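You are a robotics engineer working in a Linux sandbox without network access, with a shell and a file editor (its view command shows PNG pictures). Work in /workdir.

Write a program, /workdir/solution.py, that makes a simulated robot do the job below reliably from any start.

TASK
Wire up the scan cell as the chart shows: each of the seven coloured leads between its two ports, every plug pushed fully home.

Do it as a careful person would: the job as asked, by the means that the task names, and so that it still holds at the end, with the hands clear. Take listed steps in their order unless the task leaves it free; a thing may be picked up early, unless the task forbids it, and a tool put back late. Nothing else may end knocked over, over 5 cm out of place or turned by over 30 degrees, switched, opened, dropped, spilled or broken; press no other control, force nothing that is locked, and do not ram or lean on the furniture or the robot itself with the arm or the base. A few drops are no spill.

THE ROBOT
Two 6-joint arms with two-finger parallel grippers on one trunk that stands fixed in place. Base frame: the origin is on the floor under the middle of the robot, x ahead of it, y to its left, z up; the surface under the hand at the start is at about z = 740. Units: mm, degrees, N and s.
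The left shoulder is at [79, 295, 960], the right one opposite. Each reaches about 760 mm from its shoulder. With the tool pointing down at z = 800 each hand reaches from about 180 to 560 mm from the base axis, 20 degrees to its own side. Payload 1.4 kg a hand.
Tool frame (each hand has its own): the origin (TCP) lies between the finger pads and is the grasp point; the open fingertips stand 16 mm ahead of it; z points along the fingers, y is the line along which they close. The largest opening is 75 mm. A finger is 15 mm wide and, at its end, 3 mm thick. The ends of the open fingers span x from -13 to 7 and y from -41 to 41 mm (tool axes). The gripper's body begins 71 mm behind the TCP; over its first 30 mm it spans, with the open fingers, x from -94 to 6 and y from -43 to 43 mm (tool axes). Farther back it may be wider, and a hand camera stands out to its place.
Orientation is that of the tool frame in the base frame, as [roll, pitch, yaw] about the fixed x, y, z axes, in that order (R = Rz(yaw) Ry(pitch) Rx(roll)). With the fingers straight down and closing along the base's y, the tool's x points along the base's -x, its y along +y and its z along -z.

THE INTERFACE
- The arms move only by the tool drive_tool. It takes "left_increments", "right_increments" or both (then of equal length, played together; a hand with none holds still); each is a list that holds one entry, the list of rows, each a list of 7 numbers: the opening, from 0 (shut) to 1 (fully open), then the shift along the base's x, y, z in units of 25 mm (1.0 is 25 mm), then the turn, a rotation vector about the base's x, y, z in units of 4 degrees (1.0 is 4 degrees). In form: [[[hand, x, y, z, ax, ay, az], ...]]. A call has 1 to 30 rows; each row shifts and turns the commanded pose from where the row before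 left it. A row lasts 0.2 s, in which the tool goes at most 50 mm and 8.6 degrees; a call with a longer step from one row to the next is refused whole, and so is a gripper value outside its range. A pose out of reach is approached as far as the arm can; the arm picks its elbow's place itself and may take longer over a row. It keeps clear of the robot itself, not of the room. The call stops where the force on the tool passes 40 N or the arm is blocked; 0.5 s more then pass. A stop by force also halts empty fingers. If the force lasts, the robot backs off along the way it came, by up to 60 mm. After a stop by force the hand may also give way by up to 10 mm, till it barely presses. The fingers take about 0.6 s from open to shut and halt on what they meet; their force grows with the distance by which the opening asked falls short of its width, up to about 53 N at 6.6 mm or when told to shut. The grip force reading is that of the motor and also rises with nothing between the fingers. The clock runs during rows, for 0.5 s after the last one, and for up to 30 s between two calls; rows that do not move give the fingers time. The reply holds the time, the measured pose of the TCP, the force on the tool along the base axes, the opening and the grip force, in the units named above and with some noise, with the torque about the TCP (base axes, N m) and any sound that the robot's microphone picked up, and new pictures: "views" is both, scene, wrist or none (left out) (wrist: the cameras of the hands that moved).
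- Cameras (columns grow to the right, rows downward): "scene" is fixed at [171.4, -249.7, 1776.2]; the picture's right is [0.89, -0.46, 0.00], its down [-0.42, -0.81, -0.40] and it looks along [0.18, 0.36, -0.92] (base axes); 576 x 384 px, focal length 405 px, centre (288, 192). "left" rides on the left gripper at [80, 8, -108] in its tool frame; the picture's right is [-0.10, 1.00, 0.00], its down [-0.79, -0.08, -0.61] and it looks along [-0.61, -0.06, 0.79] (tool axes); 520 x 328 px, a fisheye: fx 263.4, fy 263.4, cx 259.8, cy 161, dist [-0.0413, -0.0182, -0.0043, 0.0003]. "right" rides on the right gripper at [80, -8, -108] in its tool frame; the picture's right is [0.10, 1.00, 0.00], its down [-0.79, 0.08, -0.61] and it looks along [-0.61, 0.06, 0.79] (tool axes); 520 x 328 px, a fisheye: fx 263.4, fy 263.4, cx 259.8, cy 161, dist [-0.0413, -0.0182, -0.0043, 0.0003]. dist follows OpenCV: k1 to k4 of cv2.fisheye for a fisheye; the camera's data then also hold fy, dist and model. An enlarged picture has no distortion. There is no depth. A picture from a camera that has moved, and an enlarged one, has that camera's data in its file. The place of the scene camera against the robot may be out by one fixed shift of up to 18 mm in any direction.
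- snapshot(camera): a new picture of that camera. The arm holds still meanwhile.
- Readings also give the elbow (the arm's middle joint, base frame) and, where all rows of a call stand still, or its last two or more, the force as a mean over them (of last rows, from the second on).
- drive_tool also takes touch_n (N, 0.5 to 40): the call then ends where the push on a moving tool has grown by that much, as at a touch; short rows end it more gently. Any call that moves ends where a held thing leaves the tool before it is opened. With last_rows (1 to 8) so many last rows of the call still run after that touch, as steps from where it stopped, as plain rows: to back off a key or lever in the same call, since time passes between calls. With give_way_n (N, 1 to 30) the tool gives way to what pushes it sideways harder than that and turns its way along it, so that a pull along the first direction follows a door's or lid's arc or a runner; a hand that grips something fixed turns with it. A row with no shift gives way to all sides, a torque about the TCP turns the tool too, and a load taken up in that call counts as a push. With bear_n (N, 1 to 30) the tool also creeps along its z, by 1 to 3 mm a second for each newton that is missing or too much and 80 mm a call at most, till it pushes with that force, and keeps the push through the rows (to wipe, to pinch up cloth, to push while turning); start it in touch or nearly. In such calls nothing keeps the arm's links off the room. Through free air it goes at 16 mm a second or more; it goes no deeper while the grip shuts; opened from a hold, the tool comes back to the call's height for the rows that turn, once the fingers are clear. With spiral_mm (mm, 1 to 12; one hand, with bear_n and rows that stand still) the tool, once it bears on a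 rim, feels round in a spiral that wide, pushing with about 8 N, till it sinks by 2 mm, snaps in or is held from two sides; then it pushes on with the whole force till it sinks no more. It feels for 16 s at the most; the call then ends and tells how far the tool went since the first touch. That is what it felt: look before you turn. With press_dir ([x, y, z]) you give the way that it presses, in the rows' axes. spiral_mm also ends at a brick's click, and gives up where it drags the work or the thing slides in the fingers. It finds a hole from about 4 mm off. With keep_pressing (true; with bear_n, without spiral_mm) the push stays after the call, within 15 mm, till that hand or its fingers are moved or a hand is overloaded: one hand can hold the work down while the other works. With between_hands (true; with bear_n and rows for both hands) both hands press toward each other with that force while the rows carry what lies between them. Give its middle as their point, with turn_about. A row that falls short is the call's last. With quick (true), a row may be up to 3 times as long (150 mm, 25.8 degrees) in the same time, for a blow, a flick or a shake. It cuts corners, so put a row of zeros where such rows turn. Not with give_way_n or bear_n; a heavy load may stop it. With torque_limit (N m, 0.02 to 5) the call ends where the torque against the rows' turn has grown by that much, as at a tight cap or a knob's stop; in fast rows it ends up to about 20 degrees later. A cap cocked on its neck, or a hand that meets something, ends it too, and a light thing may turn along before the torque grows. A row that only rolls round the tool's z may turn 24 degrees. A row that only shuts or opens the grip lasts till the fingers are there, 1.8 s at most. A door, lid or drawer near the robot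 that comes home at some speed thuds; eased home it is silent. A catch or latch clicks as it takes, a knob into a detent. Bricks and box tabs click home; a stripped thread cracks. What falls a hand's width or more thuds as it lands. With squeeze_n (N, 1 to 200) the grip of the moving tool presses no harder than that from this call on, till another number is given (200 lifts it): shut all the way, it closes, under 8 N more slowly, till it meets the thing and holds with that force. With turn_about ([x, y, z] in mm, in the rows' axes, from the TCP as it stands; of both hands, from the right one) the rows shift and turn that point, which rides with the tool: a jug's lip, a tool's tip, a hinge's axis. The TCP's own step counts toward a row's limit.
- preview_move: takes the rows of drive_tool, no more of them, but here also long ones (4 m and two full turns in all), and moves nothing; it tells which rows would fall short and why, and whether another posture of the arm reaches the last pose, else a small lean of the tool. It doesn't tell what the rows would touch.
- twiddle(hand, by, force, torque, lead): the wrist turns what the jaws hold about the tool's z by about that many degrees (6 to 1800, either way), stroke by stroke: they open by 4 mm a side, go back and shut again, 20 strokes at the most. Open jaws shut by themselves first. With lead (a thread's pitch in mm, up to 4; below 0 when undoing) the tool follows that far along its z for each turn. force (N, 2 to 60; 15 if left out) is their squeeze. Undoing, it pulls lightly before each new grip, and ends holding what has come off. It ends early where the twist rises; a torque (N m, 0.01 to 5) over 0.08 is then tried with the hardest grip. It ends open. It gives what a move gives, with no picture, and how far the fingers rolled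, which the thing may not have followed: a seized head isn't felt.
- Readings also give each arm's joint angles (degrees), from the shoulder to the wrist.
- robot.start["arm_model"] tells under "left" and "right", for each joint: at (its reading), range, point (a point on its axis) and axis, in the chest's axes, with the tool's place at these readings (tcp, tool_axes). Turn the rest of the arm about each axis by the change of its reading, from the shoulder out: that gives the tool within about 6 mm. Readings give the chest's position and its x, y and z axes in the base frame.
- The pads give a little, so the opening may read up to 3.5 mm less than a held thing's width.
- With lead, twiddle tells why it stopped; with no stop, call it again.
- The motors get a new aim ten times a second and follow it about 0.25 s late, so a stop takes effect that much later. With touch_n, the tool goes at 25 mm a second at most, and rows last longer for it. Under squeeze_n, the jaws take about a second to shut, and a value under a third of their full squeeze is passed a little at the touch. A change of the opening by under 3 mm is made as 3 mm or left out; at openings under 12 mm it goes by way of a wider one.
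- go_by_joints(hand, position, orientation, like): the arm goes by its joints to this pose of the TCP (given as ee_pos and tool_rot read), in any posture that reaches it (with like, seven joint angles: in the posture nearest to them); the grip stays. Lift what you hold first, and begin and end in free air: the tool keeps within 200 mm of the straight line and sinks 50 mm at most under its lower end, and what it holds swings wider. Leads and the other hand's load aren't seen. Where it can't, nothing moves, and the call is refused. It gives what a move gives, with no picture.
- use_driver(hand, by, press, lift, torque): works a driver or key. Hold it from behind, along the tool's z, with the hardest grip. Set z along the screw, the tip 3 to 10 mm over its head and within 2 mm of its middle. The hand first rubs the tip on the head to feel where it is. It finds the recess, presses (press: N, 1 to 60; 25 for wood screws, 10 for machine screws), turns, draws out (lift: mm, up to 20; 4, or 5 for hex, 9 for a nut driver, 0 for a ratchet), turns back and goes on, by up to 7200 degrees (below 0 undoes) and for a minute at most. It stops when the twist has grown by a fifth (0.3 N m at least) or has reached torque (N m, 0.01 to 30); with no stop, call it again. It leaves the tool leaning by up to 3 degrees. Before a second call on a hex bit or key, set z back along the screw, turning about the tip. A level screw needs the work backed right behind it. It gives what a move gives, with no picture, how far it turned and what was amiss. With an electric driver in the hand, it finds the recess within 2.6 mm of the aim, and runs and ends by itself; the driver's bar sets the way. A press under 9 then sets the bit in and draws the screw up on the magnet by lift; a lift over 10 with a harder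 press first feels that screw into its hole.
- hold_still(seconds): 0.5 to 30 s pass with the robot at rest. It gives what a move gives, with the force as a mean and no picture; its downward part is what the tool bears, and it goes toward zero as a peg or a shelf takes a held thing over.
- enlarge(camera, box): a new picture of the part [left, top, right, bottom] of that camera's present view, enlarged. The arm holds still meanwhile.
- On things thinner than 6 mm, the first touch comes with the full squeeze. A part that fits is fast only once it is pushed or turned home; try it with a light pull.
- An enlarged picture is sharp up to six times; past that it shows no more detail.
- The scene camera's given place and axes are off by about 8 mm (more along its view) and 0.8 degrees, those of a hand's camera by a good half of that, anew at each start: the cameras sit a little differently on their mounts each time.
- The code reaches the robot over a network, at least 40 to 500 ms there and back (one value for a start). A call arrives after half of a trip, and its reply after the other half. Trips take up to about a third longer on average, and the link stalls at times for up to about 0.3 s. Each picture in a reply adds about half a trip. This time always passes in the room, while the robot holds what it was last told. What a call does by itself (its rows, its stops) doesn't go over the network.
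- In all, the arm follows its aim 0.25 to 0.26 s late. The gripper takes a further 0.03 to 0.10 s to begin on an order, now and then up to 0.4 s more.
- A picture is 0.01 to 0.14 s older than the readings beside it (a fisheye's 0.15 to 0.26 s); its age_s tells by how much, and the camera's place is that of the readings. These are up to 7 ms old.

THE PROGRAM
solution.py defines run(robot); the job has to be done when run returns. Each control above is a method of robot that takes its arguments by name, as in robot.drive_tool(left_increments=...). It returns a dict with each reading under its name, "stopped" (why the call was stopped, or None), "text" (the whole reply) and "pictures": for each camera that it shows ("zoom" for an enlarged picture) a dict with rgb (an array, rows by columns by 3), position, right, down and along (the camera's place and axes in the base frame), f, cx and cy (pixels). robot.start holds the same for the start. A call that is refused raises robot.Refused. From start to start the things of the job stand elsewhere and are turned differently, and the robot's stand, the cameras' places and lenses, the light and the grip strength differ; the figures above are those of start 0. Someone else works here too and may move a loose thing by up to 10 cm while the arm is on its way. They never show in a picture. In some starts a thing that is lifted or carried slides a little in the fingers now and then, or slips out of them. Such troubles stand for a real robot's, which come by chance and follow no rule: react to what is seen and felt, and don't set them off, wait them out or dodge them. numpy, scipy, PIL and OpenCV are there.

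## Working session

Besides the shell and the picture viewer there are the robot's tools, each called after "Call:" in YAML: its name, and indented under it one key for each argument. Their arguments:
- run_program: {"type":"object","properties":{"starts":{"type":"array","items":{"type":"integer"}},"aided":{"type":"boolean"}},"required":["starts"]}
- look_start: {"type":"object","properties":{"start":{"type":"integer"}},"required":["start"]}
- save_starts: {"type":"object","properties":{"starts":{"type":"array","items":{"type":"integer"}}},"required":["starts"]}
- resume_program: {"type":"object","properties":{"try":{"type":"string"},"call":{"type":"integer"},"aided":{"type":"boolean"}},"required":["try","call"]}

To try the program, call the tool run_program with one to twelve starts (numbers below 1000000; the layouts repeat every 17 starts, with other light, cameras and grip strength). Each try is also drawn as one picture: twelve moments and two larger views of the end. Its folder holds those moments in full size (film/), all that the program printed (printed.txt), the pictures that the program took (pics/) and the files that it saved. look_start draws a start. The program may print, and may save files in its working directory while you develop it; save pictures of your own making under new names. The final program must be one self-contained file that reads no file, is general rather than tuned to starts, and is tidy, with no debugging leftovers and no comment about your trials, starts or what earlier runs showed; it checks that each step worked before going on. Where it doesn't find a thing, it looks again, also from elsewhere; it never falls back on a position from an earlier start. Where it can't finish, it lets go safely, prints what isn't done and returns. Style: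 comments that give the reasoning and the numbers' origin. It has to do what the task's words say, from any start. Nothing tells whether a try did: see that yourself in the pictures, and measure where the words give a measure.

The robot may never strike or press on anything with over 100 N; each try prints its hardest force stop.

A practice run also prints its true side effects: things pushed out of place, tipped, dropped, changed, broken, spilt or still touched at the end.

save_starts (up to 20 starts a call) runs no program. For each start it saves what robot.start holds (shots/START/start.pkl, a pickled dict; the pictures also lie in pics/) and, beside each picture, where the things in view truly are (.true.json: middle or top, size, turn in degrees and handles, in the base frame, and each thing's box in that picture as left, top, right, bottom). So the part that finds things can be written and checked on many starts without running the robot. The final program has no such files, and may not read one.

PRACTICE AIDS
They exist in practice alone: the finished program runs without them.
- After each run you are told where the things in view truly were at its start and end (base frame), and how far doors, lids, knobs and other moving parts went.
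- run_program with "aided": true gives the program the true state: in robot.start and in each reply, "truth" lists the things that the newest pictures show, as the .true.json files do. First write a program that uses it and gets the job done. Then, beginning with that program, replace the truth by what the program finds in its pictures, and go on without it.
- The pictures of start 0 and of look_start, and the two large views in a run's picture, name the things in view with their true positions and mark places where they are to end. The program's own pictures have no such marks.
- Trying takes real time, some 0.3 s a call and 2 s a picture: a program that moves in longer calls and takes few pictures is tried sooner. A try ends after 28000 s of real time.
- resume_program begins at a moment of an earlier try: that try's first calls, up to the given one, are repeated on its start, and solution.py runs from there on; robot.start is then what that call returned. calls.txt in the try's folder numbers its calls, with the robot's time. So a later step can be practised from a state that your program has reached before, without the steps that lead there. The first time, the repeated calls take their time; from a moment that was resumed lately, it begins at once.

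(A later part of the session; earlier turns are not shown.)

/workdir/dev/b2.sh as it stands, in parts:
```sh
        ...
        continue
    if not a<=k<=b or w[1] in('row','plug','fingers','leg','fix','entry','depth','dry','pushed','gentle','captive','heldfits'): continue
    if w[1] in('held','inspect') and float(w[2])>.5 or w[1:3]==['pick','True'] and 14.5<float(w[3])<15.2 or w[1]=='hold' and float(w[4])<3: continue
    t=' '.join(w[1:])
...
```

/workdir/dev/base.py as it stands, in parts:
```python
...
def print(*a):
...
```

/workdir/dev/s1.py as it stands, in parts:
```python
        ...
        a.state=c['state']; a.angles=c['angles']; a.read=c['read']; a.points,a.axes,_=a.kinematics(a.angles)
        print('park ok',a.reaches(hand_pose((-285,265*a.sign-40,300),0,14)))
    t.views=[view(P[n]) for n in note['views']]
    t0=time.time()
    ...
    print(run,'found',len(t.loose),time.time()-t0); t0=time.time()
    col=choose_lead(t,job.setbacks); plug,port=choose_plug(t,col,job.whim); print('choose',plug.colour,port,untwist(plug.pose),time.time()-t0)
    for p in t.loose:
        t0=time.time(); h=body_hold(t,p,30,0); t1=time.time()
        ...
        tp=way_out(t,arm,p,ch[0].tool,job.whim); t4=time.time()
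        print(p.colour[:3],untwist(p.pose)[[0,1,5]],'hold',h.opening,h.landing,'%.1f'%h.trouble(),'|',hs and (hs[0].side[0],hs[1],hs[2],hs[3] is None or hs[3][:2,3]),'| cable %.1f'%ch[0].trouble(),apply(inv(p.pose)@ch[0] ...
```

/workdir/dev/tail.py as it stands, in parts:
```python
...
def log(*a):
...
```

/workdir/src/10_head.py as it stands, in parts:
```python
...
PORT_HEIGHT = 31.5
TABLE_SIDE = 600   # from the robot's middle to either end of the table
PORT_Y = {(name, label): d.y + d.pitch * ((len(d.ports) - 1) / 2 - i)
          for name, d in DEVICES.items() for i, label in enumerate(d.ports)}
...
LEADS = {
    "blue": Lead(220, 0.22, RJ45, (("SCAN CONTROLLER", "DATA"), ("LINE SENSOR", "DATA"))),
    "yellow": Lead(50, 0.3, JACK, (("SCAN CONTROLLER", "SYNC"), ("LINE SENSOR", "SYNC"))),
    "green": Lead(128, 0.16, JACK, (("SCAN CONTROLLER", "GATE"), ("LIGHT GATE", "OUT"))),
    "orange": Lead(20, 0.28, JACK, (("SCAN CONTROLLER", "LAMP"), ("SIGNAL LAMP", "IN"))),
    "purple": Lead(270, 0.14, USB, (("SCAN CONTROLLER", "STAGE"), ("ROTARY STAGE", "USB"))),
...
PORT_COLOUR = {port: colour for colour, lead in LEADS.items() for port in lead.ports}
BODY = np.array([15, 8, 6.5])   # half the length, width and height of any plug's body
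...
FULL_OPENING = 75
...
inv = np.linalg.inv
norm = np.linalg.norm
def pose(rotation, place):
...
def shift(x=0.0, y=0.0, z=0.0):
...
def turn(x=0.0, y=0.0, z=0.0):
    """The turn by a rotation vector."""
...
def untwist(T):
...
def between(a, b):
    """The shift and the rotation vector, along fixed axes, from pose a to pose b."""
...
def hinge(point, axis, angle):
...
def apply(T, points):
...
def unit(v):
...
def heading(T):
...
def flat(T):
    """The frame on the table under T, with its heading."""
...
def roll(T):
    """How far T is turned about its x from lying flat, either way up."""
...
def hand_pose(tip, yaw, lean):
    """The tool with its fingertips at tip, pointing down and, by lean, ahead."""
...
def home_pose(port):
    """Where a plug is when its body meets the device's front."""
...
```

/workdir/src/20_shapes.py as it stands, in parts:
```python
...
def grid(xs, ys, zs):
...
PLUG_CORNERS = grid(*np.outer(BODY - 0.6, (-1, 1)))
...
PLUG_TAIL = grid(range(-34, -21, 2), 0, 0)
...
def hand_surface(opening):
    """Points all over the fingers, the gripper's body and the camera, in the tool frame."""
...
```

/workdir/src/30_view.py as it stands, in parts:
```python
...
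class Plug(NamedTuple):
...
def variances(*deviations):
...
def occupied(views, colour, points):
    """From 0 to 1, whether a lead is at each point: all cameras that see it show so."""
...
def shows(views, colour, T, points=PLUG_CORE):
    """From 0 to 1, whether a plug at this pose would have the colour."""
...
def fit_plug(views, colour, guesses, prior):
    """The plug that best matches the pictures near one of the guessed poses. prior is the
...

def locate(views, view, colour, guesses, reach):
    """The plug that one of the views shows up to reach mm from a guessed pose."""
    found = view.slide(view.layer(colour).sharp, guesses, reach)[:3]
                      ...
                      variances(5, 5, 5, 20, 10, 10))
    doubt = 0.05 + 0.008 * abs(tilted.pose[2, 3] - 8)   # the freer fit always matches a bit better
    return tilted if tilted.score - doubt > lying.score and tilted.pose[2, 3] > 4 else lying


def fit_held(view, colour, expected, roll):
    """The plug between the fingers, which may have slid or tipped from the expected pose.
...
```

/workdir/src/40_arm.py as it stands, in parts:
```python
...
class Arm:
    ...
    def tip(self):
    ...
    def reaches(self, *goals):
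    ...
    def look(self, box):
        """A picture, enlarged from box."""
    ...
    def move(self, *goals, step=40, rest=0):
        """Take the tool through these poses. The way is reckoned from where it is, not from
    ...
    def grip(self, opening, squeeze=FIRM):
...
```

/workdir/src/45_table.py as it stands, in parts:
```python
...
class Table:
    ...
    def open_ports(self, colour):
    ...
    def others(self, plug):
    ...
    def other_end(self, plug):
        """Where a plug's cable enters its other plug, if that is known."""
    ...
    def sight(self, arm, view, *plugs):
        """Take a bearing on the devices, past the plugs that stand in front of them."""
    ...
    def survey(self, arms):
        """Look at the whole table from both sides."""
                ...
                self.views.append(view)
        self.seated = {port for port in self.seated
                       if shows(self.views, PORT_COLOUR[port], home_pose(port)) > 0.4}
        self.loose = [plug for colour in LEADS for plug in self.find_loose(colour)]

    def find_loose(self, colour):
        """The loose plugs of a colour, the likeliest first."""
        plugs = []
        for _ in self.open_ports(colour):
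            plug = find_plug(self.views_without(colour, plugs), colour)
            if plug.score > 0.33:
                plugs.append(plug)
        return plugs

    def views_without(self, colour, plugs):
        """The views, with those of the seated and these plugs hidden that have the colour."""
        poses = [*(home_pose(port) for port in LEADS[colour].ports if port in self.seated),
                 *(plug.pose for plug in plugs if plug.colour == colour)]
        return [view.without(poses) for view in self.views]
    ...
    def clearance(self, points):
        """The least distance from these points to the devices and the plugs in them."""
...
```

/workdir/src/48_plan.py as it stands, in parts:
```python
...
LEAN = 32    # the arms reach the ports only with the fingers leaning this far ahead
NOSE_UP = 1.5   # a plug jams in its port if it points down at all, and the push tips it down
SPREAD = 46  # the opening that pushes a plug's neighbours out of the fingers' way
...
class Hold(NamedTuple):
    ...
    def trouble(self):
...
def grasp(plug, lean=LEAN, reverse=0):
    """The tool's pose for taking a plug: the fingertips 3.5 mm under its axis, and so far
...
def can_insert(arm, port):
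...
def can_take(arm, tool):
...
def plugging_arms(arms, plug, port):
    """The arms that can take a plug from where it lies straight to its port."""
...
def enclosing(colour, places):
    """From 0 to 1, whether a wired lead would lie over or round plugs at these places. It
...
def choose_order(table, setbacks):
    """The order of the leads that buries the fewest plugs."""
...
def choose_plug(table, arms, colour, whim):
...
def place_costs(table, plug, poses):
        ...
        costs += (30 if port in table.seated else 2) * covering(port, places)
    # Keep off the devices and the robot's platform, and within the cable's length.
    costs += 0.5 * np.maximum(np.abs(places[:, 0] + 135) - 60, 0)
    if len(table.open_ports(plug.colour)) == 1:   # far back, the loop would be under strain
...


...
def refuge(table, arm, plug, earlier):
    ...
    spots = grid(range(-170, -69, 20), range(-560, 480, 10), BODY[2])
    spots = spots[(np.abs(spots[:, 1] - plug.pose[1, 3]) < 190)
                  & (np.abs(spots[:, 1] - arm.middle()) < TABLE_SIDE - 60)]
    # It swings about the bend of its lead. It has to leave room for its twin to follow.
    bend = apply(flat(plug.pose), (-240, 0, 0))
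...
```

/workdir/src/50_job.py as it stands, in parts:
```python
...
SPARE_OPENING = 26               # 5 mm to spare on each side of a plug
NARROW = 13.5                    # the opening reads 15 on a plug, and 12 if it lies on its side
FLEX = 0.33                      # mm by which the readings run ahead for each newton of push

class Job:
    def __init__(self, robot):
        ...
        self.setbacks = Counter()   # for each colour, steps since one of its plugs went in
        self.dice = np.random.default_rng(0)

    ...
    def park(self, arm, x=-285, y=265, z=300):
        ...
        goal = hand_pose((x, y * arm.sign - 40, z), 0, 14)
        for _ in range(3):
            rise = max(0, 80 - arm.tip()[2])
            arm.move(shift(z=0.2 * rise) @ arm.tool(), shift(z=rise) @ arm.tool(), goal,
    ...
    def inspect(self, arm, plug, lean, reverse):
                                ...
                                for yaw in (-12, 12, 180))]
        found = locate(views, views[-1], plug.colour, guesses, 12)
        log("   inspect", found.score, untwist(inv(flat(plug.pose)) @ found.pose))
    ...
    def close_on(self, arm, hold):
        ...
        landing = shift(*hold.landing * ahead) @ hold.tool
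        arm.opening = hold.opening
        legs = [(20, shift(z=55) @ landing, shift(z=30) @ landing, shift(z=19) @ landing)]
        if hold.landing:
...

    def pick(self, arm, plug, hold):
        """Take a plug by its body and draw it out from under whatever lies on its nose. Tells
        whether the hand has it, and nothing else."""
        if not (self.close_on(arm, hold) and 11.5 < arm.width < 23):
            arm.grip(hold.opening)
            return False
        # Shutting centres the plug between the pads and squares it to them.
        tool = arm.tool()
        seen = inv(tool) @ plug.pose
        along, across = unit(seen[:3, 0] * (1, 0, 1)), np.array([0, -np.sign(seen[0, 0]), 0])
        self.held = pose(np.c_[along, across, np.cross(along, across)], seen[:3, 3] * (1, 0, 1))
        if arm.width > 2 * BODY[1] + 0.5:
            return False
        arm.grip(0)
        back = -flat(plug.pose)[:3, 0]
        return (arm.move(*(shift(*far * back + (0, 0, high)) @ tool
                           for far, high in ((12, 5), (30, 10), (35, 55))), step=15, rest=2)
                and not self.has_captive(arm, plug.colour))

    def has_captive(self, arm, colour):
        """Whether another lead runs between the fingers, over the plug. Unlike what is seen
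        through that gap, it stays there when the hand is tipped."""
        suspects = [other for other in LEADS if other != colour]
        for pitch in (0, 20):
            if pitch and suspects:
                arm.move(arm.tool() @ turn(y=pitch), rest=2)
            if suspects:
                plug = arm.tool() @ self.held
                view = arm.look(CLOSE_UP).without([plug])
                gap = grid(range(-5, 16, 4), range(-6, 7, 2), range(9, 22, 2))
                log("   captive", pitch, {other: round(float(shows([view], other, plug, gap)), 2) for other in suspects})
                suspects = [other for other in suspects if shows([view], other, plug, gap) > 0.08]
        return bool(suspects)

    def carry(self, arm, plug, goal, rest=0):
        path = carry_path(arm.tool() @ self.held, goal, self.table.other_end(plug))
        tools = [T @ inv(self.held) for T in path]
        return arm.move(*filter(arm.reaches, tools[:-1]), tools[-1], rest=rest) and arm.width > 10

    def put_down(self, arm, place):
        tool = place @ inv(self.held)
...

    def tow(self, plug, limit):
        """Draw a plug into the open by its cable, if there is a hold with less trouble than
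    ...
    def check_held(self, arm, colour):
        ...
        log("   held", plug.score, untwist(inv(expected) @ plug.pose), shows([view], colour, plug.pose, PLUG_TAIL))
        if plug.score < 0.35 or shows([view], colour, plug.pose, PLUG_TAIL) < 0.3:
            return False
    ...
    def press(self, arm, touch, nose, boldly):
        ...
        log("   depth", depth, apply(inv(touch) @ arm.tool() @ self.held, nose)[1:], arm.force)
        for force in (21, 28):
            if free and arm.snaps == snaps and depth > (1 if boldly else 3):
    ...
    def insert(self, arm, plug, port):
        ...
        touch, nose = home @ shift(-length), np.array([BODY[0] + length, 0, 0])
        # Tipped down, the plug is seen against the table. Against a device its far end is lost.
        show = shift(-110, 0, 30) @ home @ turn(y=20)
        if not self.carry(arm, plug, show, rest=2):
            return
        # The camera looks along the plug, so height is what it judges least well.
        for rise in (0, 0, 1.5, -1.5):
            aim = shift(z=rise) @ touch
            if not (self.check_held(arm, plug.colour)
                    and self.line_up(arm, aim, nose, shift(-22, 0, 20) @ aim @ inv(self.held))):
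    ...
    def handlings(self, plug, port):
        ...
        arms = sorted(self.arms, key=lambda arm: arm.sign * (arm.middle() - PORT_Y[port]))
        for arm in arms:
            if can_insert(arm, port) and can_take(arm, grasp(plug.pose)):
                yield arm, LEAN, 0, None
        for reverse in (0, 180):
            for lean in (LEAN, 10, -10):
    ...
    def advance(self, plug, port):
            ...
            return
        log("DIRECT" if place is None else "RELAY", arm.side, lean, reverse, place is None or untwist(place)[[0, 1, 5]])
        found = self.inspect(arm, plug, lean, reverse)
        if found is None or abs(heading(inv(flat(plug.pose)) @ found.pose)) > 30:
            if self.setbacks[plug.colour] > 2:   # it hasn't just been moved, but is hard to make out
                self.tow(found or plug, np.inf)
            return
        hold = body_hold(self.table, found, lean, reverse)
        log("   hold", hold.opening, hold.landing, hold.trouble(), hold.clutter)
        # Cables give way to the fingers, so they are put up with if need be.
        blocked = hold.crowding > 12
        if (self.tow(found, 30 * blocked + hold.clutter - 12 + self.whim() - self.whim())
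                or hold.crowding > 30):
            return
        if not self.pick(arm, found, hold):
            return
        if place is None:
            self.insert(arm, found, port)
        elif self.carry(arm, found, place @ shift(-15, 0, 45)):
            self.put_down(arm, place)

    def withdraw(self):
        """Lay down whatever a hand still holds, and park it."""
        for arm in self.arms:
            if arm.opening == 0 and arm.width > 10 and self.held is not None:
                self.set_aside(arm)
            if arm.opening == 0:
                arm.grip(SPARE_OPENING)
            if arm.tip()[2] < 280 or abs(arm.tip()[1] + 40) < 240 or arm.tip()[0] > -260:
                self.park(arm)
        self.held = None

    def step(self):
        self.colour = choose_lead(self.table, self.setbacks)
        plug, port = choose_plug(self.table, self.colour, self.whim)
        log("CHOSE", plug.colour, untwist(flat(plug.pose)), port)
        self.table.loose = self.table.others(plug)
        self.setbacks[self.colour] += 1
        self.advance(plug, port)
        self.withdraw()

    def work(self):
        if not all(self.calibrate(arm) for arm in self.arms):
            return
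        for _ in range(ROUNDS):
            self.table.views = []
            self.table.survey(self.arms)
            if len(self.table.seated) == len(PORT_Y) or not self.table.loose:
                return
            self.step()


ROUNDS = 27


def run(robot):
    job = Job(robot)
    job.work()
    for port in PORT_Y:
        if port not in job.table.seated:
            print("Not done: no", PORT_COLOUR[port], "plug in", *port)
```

View /workdir/tmp/a.png

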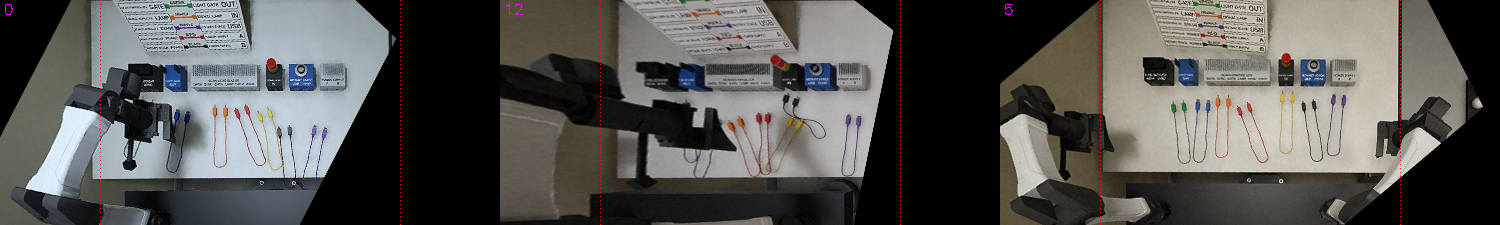

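```bash
cd /workdir; cat > dev/ed.py <<'P'
def sub(f,a,b):
    f='/workdir/'+f; s=open(f).read(); assert s.count(a)==1,(f,a,s.count(a)); open(f,'w').write(s.replace(a,b))
def span(f,a,b,new):
    f='/workdir/'+f; s=open(f).read(); assert s.count(a)==1,(f,a,s.count(a)); i=s.index(a); j=s.index(b,i); open(f,'w').write(s[:i]+new+s[j:])
P
cd dev; python3 - <<'P'
from ed import *
sub('src/10_head.py',"TABLE_SIDE = 600   # from the robot's middle to either end of the table\n","")
f='src/48_plan.py'
sub(f,'''    spots = spots[(np.abs(spots[:, 1] - plug.pose[1, 3]) < 190)
                  & (np.abs(spots[:, 1] - arm.middle()) < TABLE_SIDE - 60)]
''','''    spots = spots[np.abs(spots[:, 1] - plug.pose[1, 3]) < 190]
''')
sub(f,"    # Keep off the devices and the robot's platform, and within the cable's length.\n","    # Keep off the devices, the robot's platform and the table's ends, 585 mm from its middle.\n")
sub(f,"costs += 0.5 * np.maximum(np.abs(places[:, 0] + 135) - 60, 0)","costs += 0.5 * np.maximum(np.abs(places[:, :2] - (-135, -50)) - (60, 510), 0).sum(1)")
f='src/45_table.py'
sub(f,'''        self.seated = {port for port in self.seated
                       if shows(self.views, PORT_COLOUR[port], home_pose(port)) > 0.4}
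        self.loose = [plug for colour in LEADS for plug in self.find_loose(colour)]

    def find_loose(self, colour):
        """The loose plugs of a colour, the likeliest first."""
        plugs = []
        for _ in self.open_ports(colour):
''','''        self.seated = {port for port in self.seated
                       if shows(self.views, PORT_COLOUR[port], home_pose(port)) > 0.4}
        self.loose = [plug for colour in LEADS for plug in self.find_loose(colour)]

    def in_port(self, port):
        """The plug that hangs in a port, however deep. Its score is low if there is none."""
        return fit_plug(self.views, PORT_COLOUR[port],
                        [home_pose(port) @ shift(-out) @ turn(x=angle)
                         for out in (0, 5, 10) for angle in (0, 40, 90, -40)], variances(4, 1, 1, 15, 5, 5))

    def find_loose(self, colour):
        """The plugs of a colour that are not home."""
        plugs = [self.in_port(port) for port in self.open_ports(colour)
                 if shows(self.views, colour, home_pose(port)) > 0.4]
        plugs = [plug for plug in plugs if plug.score > 0.6]
        for _ in self.open_ports(colour)[len(plugs):]:
''')
f='src/30_view.py'
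sub(f,"def locate(views, view, colour, guesses, reach):\n    \"\"\"The plug that one of the views shows up to reach mm from a guessed pose.\"\"\"","def locate(views, view, colour, guesses, reach, height=8):\n    \"\"\"The plug that one of the views shows up to reach mm from a guessed pose, and likely\n    at about that height.\"\"\"")
sub(f,"doubt = 0.05 + 0.008 * abs(tilted.pose[2, 3] - 8)   # the freer fit always matches a bit better\n    return tilted if tilted.score - doubt > lying.score and tilted.pose[2, 3] > 4 else lying",
"doubt = 0.05 + 0.008 * abs(tilted.pose[2, 3] - height)   # the freer fit always matches better\n    sunk = apply(tilted.pose, PLUG_CORNERS)[:, 2].min() < -4\n    return tilted if tilted.score - doubt > lying.score and not sunk else lying")
f='src/50_job.py'
sub(f,"NARROW = 13.5                    # the opening reads 15 on a plug, and 12 if it lies on its side\n","NARROW, WIDE = 13.5, 16.5        # the opening reads 15 on a plug, 12 if that lies on its side,\n                                 # and 19 across its corners\n")
sub(f,"        self.dice =","""        self.shifts = Counter()     # how often its plugs were laid aside to make room
        self.snagged = False        # the last plug taken up had another lead round it
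        self.dice =""")
sub(f,"found = locate(views, views[-1], plug.colour, guesses, 12)","found = locate(views, views[-1], plug.colour, guesses, 12,\n                       PORT_HEIGHT if plug.pose[2, 3] > 26 else 8)")
span(f,"        arm.opening = hold.opening\n        legs","        for _ in range(3):\n            miss",'''        beside = landing @ shift(y=hold.sidestep)
        legs = [(hold.entry, 20, *(shift(z=z) @ beside for z in (55, 30, 19)))]
        if hold.sidestep:
            legs.append((hold.entry, 6, shift(z=15) @ beside, shift(z=15) @ landing))
        if hold.entry < hold.opening:
            legs += [(opening, 6, landing) for opening in (hold.entry, SPREAD)]
        elif hold.landing:
            legs.append((hold.entry, 6, shift(z=4) @ landing))
        arm.opening = hold.entry
        for opening, step, *goals in legs + [(hold.opening, 6, shift(z=1.5) @ hold.tool)]:
            if opening != arm.opening:
                arm.grip(opening)
            if not arm.move(*goals, step=step):
                return False
            log("   leg", between(goals[-1], arm.tool()), arm.force)
''')
span(f,"    def pick(","    def tow(",'''    def pick(self, arm, plug, hold):
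        """Take a plug up by its body. Tells whether the hand has it, and nothing else."""
        widest = 21 if 20 < abs(roll(plug.pose)) < 70 else WIDE   # or else a cable is pinched too
        if not (self.close_on(arm, hold) and 11.5 < arm.width < widest):
            arm.grip(hold.opening)
            return False
        # Shutting centres the plug between the pads and squares it to them.
        tool = arm.tool()
        seen = inv(tool) @ plug.pose
        along, across = unit(seen[:3, 0] * (1, 0, 1)), np.array([0, -np.sign(seen[0, 0]), 0])
        self.held = pose(np.c_[along, across, np.cross(along, across)], seen[:3, 3] * (1, 0, 1))
        arm.grip(0)
        # First slide it out from under a lead that lies across one of its ends.
        way = 35 * (self.table.crossed(plug, -45, -8) - self.table.crossed(plug, 6, 32))
        if plug.pose[0, 3] > -40:
            way = -35
        out = shift(*min(way, -50 - plug.pose[0, 3]) * flat(plug.pose)[:2, 0], 6) @ tool
        if not arm.move(out, shift(z=35) @ out, step=12, rest=2):
            return False
        if self.table.crossed(plug, -45, 32) and self.is_snagged(arm, plug.colour):
            # Carried off like that, it would tear the other lead out of its ports.
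            self.snagged = True
            self.put_down(arm, flat(out @ self.held) @ shift(z=BODY[2]))
            return False
        return True

    def see_held(self, arm, colour):
        """A picture of the plug in the hand, and the plug as it shows there."""
        view = arm.look(CLOSE_UP)
        rolls = (90,) if arm.width < NARROW else (0,) if arm.width < WIDE else (39, -39)
        return view, max((fit_held(view, colour, arm.tool() @ self.held, turn(x=angle))
                          for angle in rolls), key=lambda plug: plug.score)

    def is_snagged(self, arm, colour):
        """Whether another lead lies on the plug in the hand. One that only lies on its cable
        slides off when the hand rises."""
        view, plug = self.see_held(arm, colour)
        points = apply(plug.pose, grid(range(-22, 9, 2), range(-5, 6, 2), 4))[None]
        hidden = np.max([occupied([view], other, points) for other in LEADS if other != colour], 0)
        log("   snag", plug.score, np.mean(hidden * (occupied([view], colour, points) == 0)))
        return np.mean(hidden * (occupied([view], colour, points) == 0)) > 0.1 + 0.02 * self.whim()

    def carry(self, arm, plug, goal, rest=0):
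        path = carry_path(arm.tool() @ self.held, goal, self.table.other_end(plug))
        tools = [T @ inv(self.held) for T in path]
        # A stop takes effect 0.25 s late, so go slowly where another lead might pull taut.
        step = 12 if self.table.crossed(plug, -150, 32) else 30
        return (arm.move(*filter(arm.reaches, tools[:-1]), tools[-1], step=step, rest=rest)
                and arm.width > 10)

    def put_down(self, arm, place):
        tool = place @ inv(self.held)
        # If the plug has tipped in the fingers, set it down askew: the camera must stay clear.
        excess = max(0, np.degrees(np.arcsin(-tool[2, 0])) - LEAN - 2)
        tool = shift(z=0.3 * excess) @ hinge(place[:3, 3], tool[:3, 1], excess) @ tool
        if arm.move(shift(z=12) @ tool, step=15):
            arm.move(shift(z=2) @ tool, step=5)
        arm.grip(SPARE_OPENING)
        self.held = None

    def set_aside(self, arm):
        """Lay the plug in the hand down in the open, to be taken anew."""
        plug = Plug(self.colour, arm.tool() @ self.held, 1.0)
        way = way_out(self.table, arm, plug, arm.tool(), self.whim)
        place = shift(*(-40, 0) if way is None else way[:2], BODY[2]) @ flat(plug.pose)
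        # A keyed plug that was on its side falls flat if it is let go rolled by more than
        # 39 degrees. Past 52 the gripper's body would come near the table.
        rolls = (52, -52) if self.wrong_way_round(arm) else ()
        for angle in sorted(rolls, key=lambda _: self.dice.random()):
            rolled = shift(z=6) @ place @ turn(x=angle)
            tool = rolled @ inv(self.held)
            if can_take(arm, tool) and self.table.clearance(apply(tool, hand_surface(30))) > 10:
                place = rolled
                break
        log("   ASIDE", way, roll(place))
        if arm.move(shift(z=max(0, 30 - plug.pose[2, 3])) @ arm.tool(),
                    shift(z=max(plug.pose[2, 3], 30) - BODY[2]) @ place @ inv(self.held), step=15):
            self.put_down(arm, place)
            arm.move(shift(*25 * place[:3, 2]) @ arm.tool(), step=15)

    def wrong_way_round(self, arm):
        return LEADS[self.colour].connector.keyed and not NARROW < arm.width < WIDE

''')
span(f,"        view = arm.look(CLOSE_UP)\n        expected","        if plug.score < 0.35",'''        view, plug = self.see_held(arm, colour)
        log("   held", plug.score, untwist(inv(arm.tool() @ self.held) @ plug.pose), shows([view], colour, plug.pose, PLUG_TAIL))
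''')
sub(f,"        if plug.score < 0.35 or shows([view], colour, plug.pose, PLUG_TAIL) < 0.3:","        if plug.score < 0.4 or shows([view], colour, plug.pose, PLUG_TAIL) < 0.2:")
span(f,"        # Tipped down, the plug is seen","            if not (self.check_held",'''        # Tipped down, the plug is seen against the table. Against a device its far end is lost.
        show = shift(-100, 0, 35) @ home @ turn(y=20)
        if not self.carry(arm, plug, show, rest=2) or self.wrong_way_round(arm):
            return
        # The camera looks along the plug, so height and slope are what it judges least well.
        for rise, slope in ((0, 0), (0, 3), (1.5, 0), (-1.5, -2)):
            aim = shift(z=rise) @ touch @ shift(*nose) @ turn(y=-NOSE_UP - slope) @ shift(*-nose)
''')
sub(f,"for force in (21, 28):","for force in (23, 29):")
sub(f,'''        for arm in arms:
            if can_insert(arm, port) and can_take(arm, grasp(plug.pose)):
                yield arm, LEAN, 0, None
''','''        for arm in plugging_arms(arms, plug, port):
            yield arm, LEAN, 0, None
''')
span(f,'''        log("DIRECT" if place''',"    def withdraw(",'''        log("DIRECT" if place is None else "RELAY", arm.side, lean, reverse, place is None or untwist(place)[[0, 1, 5]])
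        if not self.take(arm, plug, lean, reverse):
            return
        if place is None:
            self.insert(arm, plug, port)
        elif self.carry(arm, plug, place @ shift(-15, 0, 45)):
            self.put_down(arm, place)

    def take(self, arm, plug, lean, reverse):
        """Get a plug into the hand, or else into the open. Tells whether the hand has it."""
        found = self.inspect(arm, plug, lean, reverse)
        if found is None or abs(heading(inv(flat(plug.pose)) @ found.pose)) > 30:
            if self.setbacks[plug.colour] > 2:   # it hasn't just been moved, but is hard to make out
                self.tow(found or plug, np.inf)
            return False
        hold = body_hold(self.table, found, lean, reverse)
        log("   hold", hold.opening, hold.landing, hold.trouble(), hold.clutter, hold.sidestep, hold.entry)
        # Cables give way to the fingers, so they are put up with if need be.
        hopeless = hold.crowding > 30 or not arm.reaches(shift(-10) @ hold.tool)
        blocked, self.snagged = hopeless or self.snagged or hold.crowding > 14, False
        if self.tow(found, 40 * blocked + hold.clutter - 10 + self.whim() - self.whim()):
            return False
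        return not hopeless and self.pick(arm, found, hold)

    def make_room(self, order):
        """Lay aside a plug that the next lead would bury, if there is a good place for it.
        Tells whether there was."""
        middle = np.mean([PORT_Y[port] for port in LEADS[order[0]].ports])
        buried = {plug.colour for plug in self.table.loose
                  if enclosing(order[0], plug.pose[:3, 3]) > 0.5 and plug.colour != order[0]
                  and len(self.table.open_ports(plug.colour)) == 2 and self.shifts[plug.colour] < 4}
        # Of two twins the outer one goes first.
        for plug in sorted(self.table.loose, key=lambda plug: -abs(plug.pose[1, 3] - middle)):
            arm = self.arms[int(plug.pose[1, 3] < self.arms[0].middle())]
            if plug.colour not in buried or not can_take(arm, grasp(plug.pose)):
                continue
            place = refuge(self.table, arm, plug, order[:order.index(plug.colour)])
            if place is None:
                buried.remove(plug.colour)
            elif norm((place - plug.pose)[:2, 3]) > 25:
                log("CLEAR", plug.colour, untwist(flat(plug.pose)))
                log("   to", untwist(place)[[0, 1, 5]])
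                self.colour, self.table.loose = plug.colour, self.table.others(plug)
                self.shifts[plug.colour] += 1
                if self.take(arm, plug, LEAN, 0) and arm.move(shift(z=35) @ place @ inv(self.held), step=20):
                    self.put_down(arm, place)
                return True
        return False

''')
span(f,"    def step(self):","ROUNDS = 27",'''    def step(self):
        order = choose_order(self.table, self.setbacks)
        log("order", *(colour[:3] for colour in order))
        if len(self.table.open_ports(order[0])) == 2 and self.make_room(order):
            return
        self.colour = order[0]
        plug, port = choose_plug(self.table, self.arms, self.colour, self.whim)
        log("CHOSE", plug.colour, untwist(flat(plug.pose)), port)
        self.table.loose = self.table.others(plug)
        self.setbacks[self.colour] += 1
        self.advance(plug, port)

    def verify(self):
        """Look down on each plug, and strike off any that stands out of its port."""
        for y in (310, 195, 80, 0, -80, -190, -295, -415):
            arm = self.arms[int(y < self.arms[0].middle())]
            if arm is self.arms[1] and self.arms[0].tip()[2] < 200:
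                self.park(self.arms[0])
            arm.opening = FULL_OPENING
            arm.move(hand_pose((-70, y, 115), 0, 8), rest=2)
            self.table.views = [arm.look((160, 20, 360, 150))]
            self.table.sight(arm, self.table.views[0])
            for port in [port for port in self.table.seated if abs(PORT_Y[port] - y) < 25]:
                plug = self.table.in_port(port)
                log("verify", plug.colour, plug.score, untwist(inv(home_pose(port)) @ plug.pose))

    def work(self):
        if not all(self.calibrate(arm) for arm in self.arms):
            return
        for _ in range(ROUNDS):
            self.table.views = []
            self.table.survey(self.arms)
            if len(self.table.seated) == len(PORT_Y) or not self.table.loose:
                break
            self.step()
            self.withdraw()
        self.verify()
        self.withdraw()


''')
sub('dev/b2.sh',"'heldfits')","'order','verify') or w[1]=='snag' and float(w[3])<.05")
sub('dev/b2.sh',"float(w[2])>.5 or","float(w[2])>.5 and (w[1]!='held' or max(abs(float(x)) for x in re.findall(r'-?\\d+\\.\\d+',l))<5) or")
span('dev/s1.py',"    col=choose_lead","    for p in t.loose:",'''    order=choose_order(t,job.setbacks); plug,port=choose_plug(t,job.arms,order[0],job.whim); print(order,'choose',plug.colour,port,untwist(plug.pose),time.time()-t0)
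    job.take=lambda *a:False; lo=t.loose; print('room',job.make_room(order)); t.loose=lo
''')
sub('dev/s1.py',"h.opening,h.landing,","h.opening,h.landing,h.sidestep,h.entry,")
sub('dev/s1.py',"        print(p.colour[:3],","        if h.trouble()>4: print(p.colour[:3],")
sub('dev/s1.py',"        print('park ok',a.reaches(hand_pose((-285,265*a.sign-40,300),0,14)))\n","")
P
cd ..; bash build.sh dev/none.py; cd dev; python3 s1.py 015_start{0,1,2,3,6,12}:0 015_start12:17 015_start2:24 | cut -c1-150
```

```text
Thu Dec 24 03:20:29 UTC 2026
015_start0 found 14 1.8230259418487549
('blue', 'yellow', 'red', 'purple', 'orange', 'green', 'black') choose blue ('LINE SENSOR', 'DATA') [-97.78 206.66   6.52   0.27  -0.1  -11.82] 0.1445
CLEAR green [-45.45 350.66   0.     0.     0.   -18.7 ]
   to [-90.  410.   -5.5]
room True
gre [-45.45 350.66 -18.7 ] hold 32 24 0 32 5.5 | ('l', 32, 0, True) | cable 43.9 [-76.63   2.56  -6.24] [-60.  30.   0.] [0.05 0.01 0.11 0.07]
bla [-166.17 -203.89    6.62] hold 32 24 0 32 6.2 | ('r', 32, 0, True) | cable 19.4 [-46.81   0.37  -5.89] [-30.  45.   0.] [0.05 0.01 0.11 0.07]
015_start1 found 14 1.8694794178009033
('yellow', 'purple', 'black', 'red', 'orange', 'blue', 'green') choose yellow ('SCAN CONTROLLER', 'SYNC') [-108.8  -136.85    6.91    0.13    0.03   1
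CLEAR green [-81.21 284.16   0.     0.     0.   -16.61]
   to [-90.   440.    21.52]
room True
red [-130.68   12.7    15.19] hold 32 16 0 32 5.5 | ('r', 32, 0, True) | cable 0.5 [-36.88   0.    -6.36] [-60.  75.   0.] [0.05 0.01 0.11 0.08]
015_start2 found 14 2.1628429889678955
('blue', 'yellow', 'red', 'purple', 'orange', 'green', 'black') choose blue ('LINE SENSOR', 'DATA') [-70.65 170.41   6.52   0.05   0.05  23.19] 0.1454
CLEAR green [-83.1  334.11   0.     0.     0.   -19.05]
   to [-90.   410.    -0.64]
room True
gre [-83.1  334.11 -19.05] hold 32 24 0 32 5.4 | ('l', 32, 0, True) | cable 57.0 [-76.47   1.67  -6.33] [-60.  30.   0.] [0.05 0.01 0.11 0.07]
ora [-64.06  44.92  13.18] hold 26 -24 0 14 8.0 | ('l', 32, 0, True) | cable 1.7 [-51.83  -6.42   0.23] [-45. -30.   0.] [0.05 0.01 0.11 0.07]
ora [-48.33  68.91   2.74] hold 26 -24 0 14 8.0 | ('l', 32, 0, True) | cable 2.1 [-56.77   0.36  -6.03] [-120.   15.    0.] [0.05 0.01 0.11 0.08]
pur [-133.7  -397.61   -4.69] hold 32 32 0 32 10.9 | ('r', 32, 0, True) | cable 57.9 [-47.24 -17.22  -6.12] [-60. -15.   0.] [0.05 0.01 0.11 0.08]
pur [-137.35 -355.46    4.87] hold 32 -8 0 32 10.0 | ('r', 32, 0, True) | cable 49.3 [-56.73  -0.52  -5.98] [-60.  15.   0.] [0.05 0.01 0.11 0.08]
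015_start3 found 14 2.1340668201446533
('blue', 'yellow', 'red', 'purple', 'orange', 'green', 'black') choose blue ('LINE SENSOR', 'DATA') [-87.7  187.22   6.57  -0.11   0.09  33.46] 0.1535
CLEAR green [-111.7   292.65    0.      0.      0.      1.38]
   to [-130.    380.     22.79]
room True
015_start6 found 14 1.8835299015045166
('blue', 'yellow', 'red', 'purple', 'orange', 'green', 'black') choose blue ('LINE SENSOR', 'DATA') [-62.49 167.97   6.4    0.01   0.18 -11.78] 0.1548
CLEAR green [-117.72  278.95    0.      0.      0.     17.19]
   to [-170.  370.   25.]
room True
pur [ -98.97 -430.54   34.56] hold 26 -24 0 14 18.3 | ('r', 32, 0, True) | cable 53.4 [-81.72  -0.55  -6.11] [-45. -45.   0.] [0.05 0.01 0.11 0.07]
pur [-122.71 -395.96   34.35] hold 26 -24 0 14 19.0 | ('r', 32, 0, True) | cable 57.8 [-81.69   0.36  -6.14] [-60. -30.   0.] [0.05 0.01 0.11 0.07]
015_start12 found 14 1.8089869022369385
('blue', 'yellow', 'purple', 'black', 'red', 'orange', 'green') choose blue ('LINE SENSOR', 'DATA') [-127.97  177.92    6.44   -0.37   -0.03  -16.57] 
CLEAR green [-66.   303.92   0.     0.     0.     9.18]
   to [-110.  410.   25.]
room True
yel [-136.94 -191.6   -31.85] hold 32 0 -16 32 4.4 | ('r', 32, 0, True) | cable 1.2 [-46.81  -0.19  -6.39] [-60.  15.   0.] [0.05 0.01 0.11 0.08]
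pur [-124.9  -428.85   -7.46] hold 32 0 -24 32 4.1 | ('r', 32, 0, True) | cable 54.7 [-56.73  -0.54  -6.  ] [-60.   0.   0.] [0.05 0.01 0.11 0.07]
015_start12 found 7 1.109550952911377
('yellow', 'orange', 'green', 'red') choose yellow ('LINE SENSOR', 'SYNC') [-117.65  230.89    6.55   -0.2     0.02   12.44] 0.11274337768554688
CLEAR green [-28.4  306.39   0.     0.     0.     0.13]
   to [-90. 460.  25.]
room True
gre [-28.4  306.39   0.13] hold 28 -16 0 28 18.1 | ('l', 32, 0, True) | cable 2.0 [-36.88   0.51  -5.9 ] [-60.  60.   0.] [0.05 0.01 0.11 0.07]
red [-227.4    30.34 -102.84] hold 26 28 0 14 14.7 | ('l', 32, 0, array([-70., -10.])) | cable 54.0 [-121.21   -5.27   -6.23] [30. 90.  0.] [0.05 0.09
red [-210.73   19.88  -89.66] hold 26 28 0 14 8.0 | ('l', 32, 0, array([-170.,   10.])) | cable 57.4 [-130.98    5.48   -6.13] [ 60. 120.   0.] [0.05 
015_start2 found 4 1.8684172630310059
('purple', 'green', 'orange') choose purple ('SCAN CONTROLLER', 'STAGE') [-165.91 -127.76    7.23   -0.03    0.06   34.34] 0.1256103515625
CLEAR orange [-112.3   -34.37    0.      0.      0.     71.31]
   to [-170.  -20.   25.]
room True
gre [-102.85  319.83   28.24] hold 32 0 -24 32 4.7 | ('l', 32, 0, True) | cable 113.9 [-152.14  -29.32   -6.62] [ -30. -105.    0.] [0.05 0.01 0.11 0.
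ora [ -72.13 -146.06   63.79] hold 26 -24 0 14 8.0 | ('r', 32, 0, array([-70., -70.])) | cable 11.7 [-49.24  -7.89 -11.6 ] [-30. -75.   0.] [0.05 0.22
```

```bash
cd /workdir && wc -l src/*.py && cat build.sh
```

```text
  165 src/10_head.py
  203 src/20_shapes.py
  333 src/30_view.py
  246 src/40_arm.py
   92 src/45_table.py
  300 src/48_plan.py
  431 src/50_job.py
 1770 total
#!/bin/bash
cd /workdir
if [ $# -gt 0 ]; then cat src/*.py dev/tail.py "$@" > solution.py; else cat src/*.py > solution.py; fi
cat src/*.py > dev/sol.py
python3 -m py_compile solution.py; date
```

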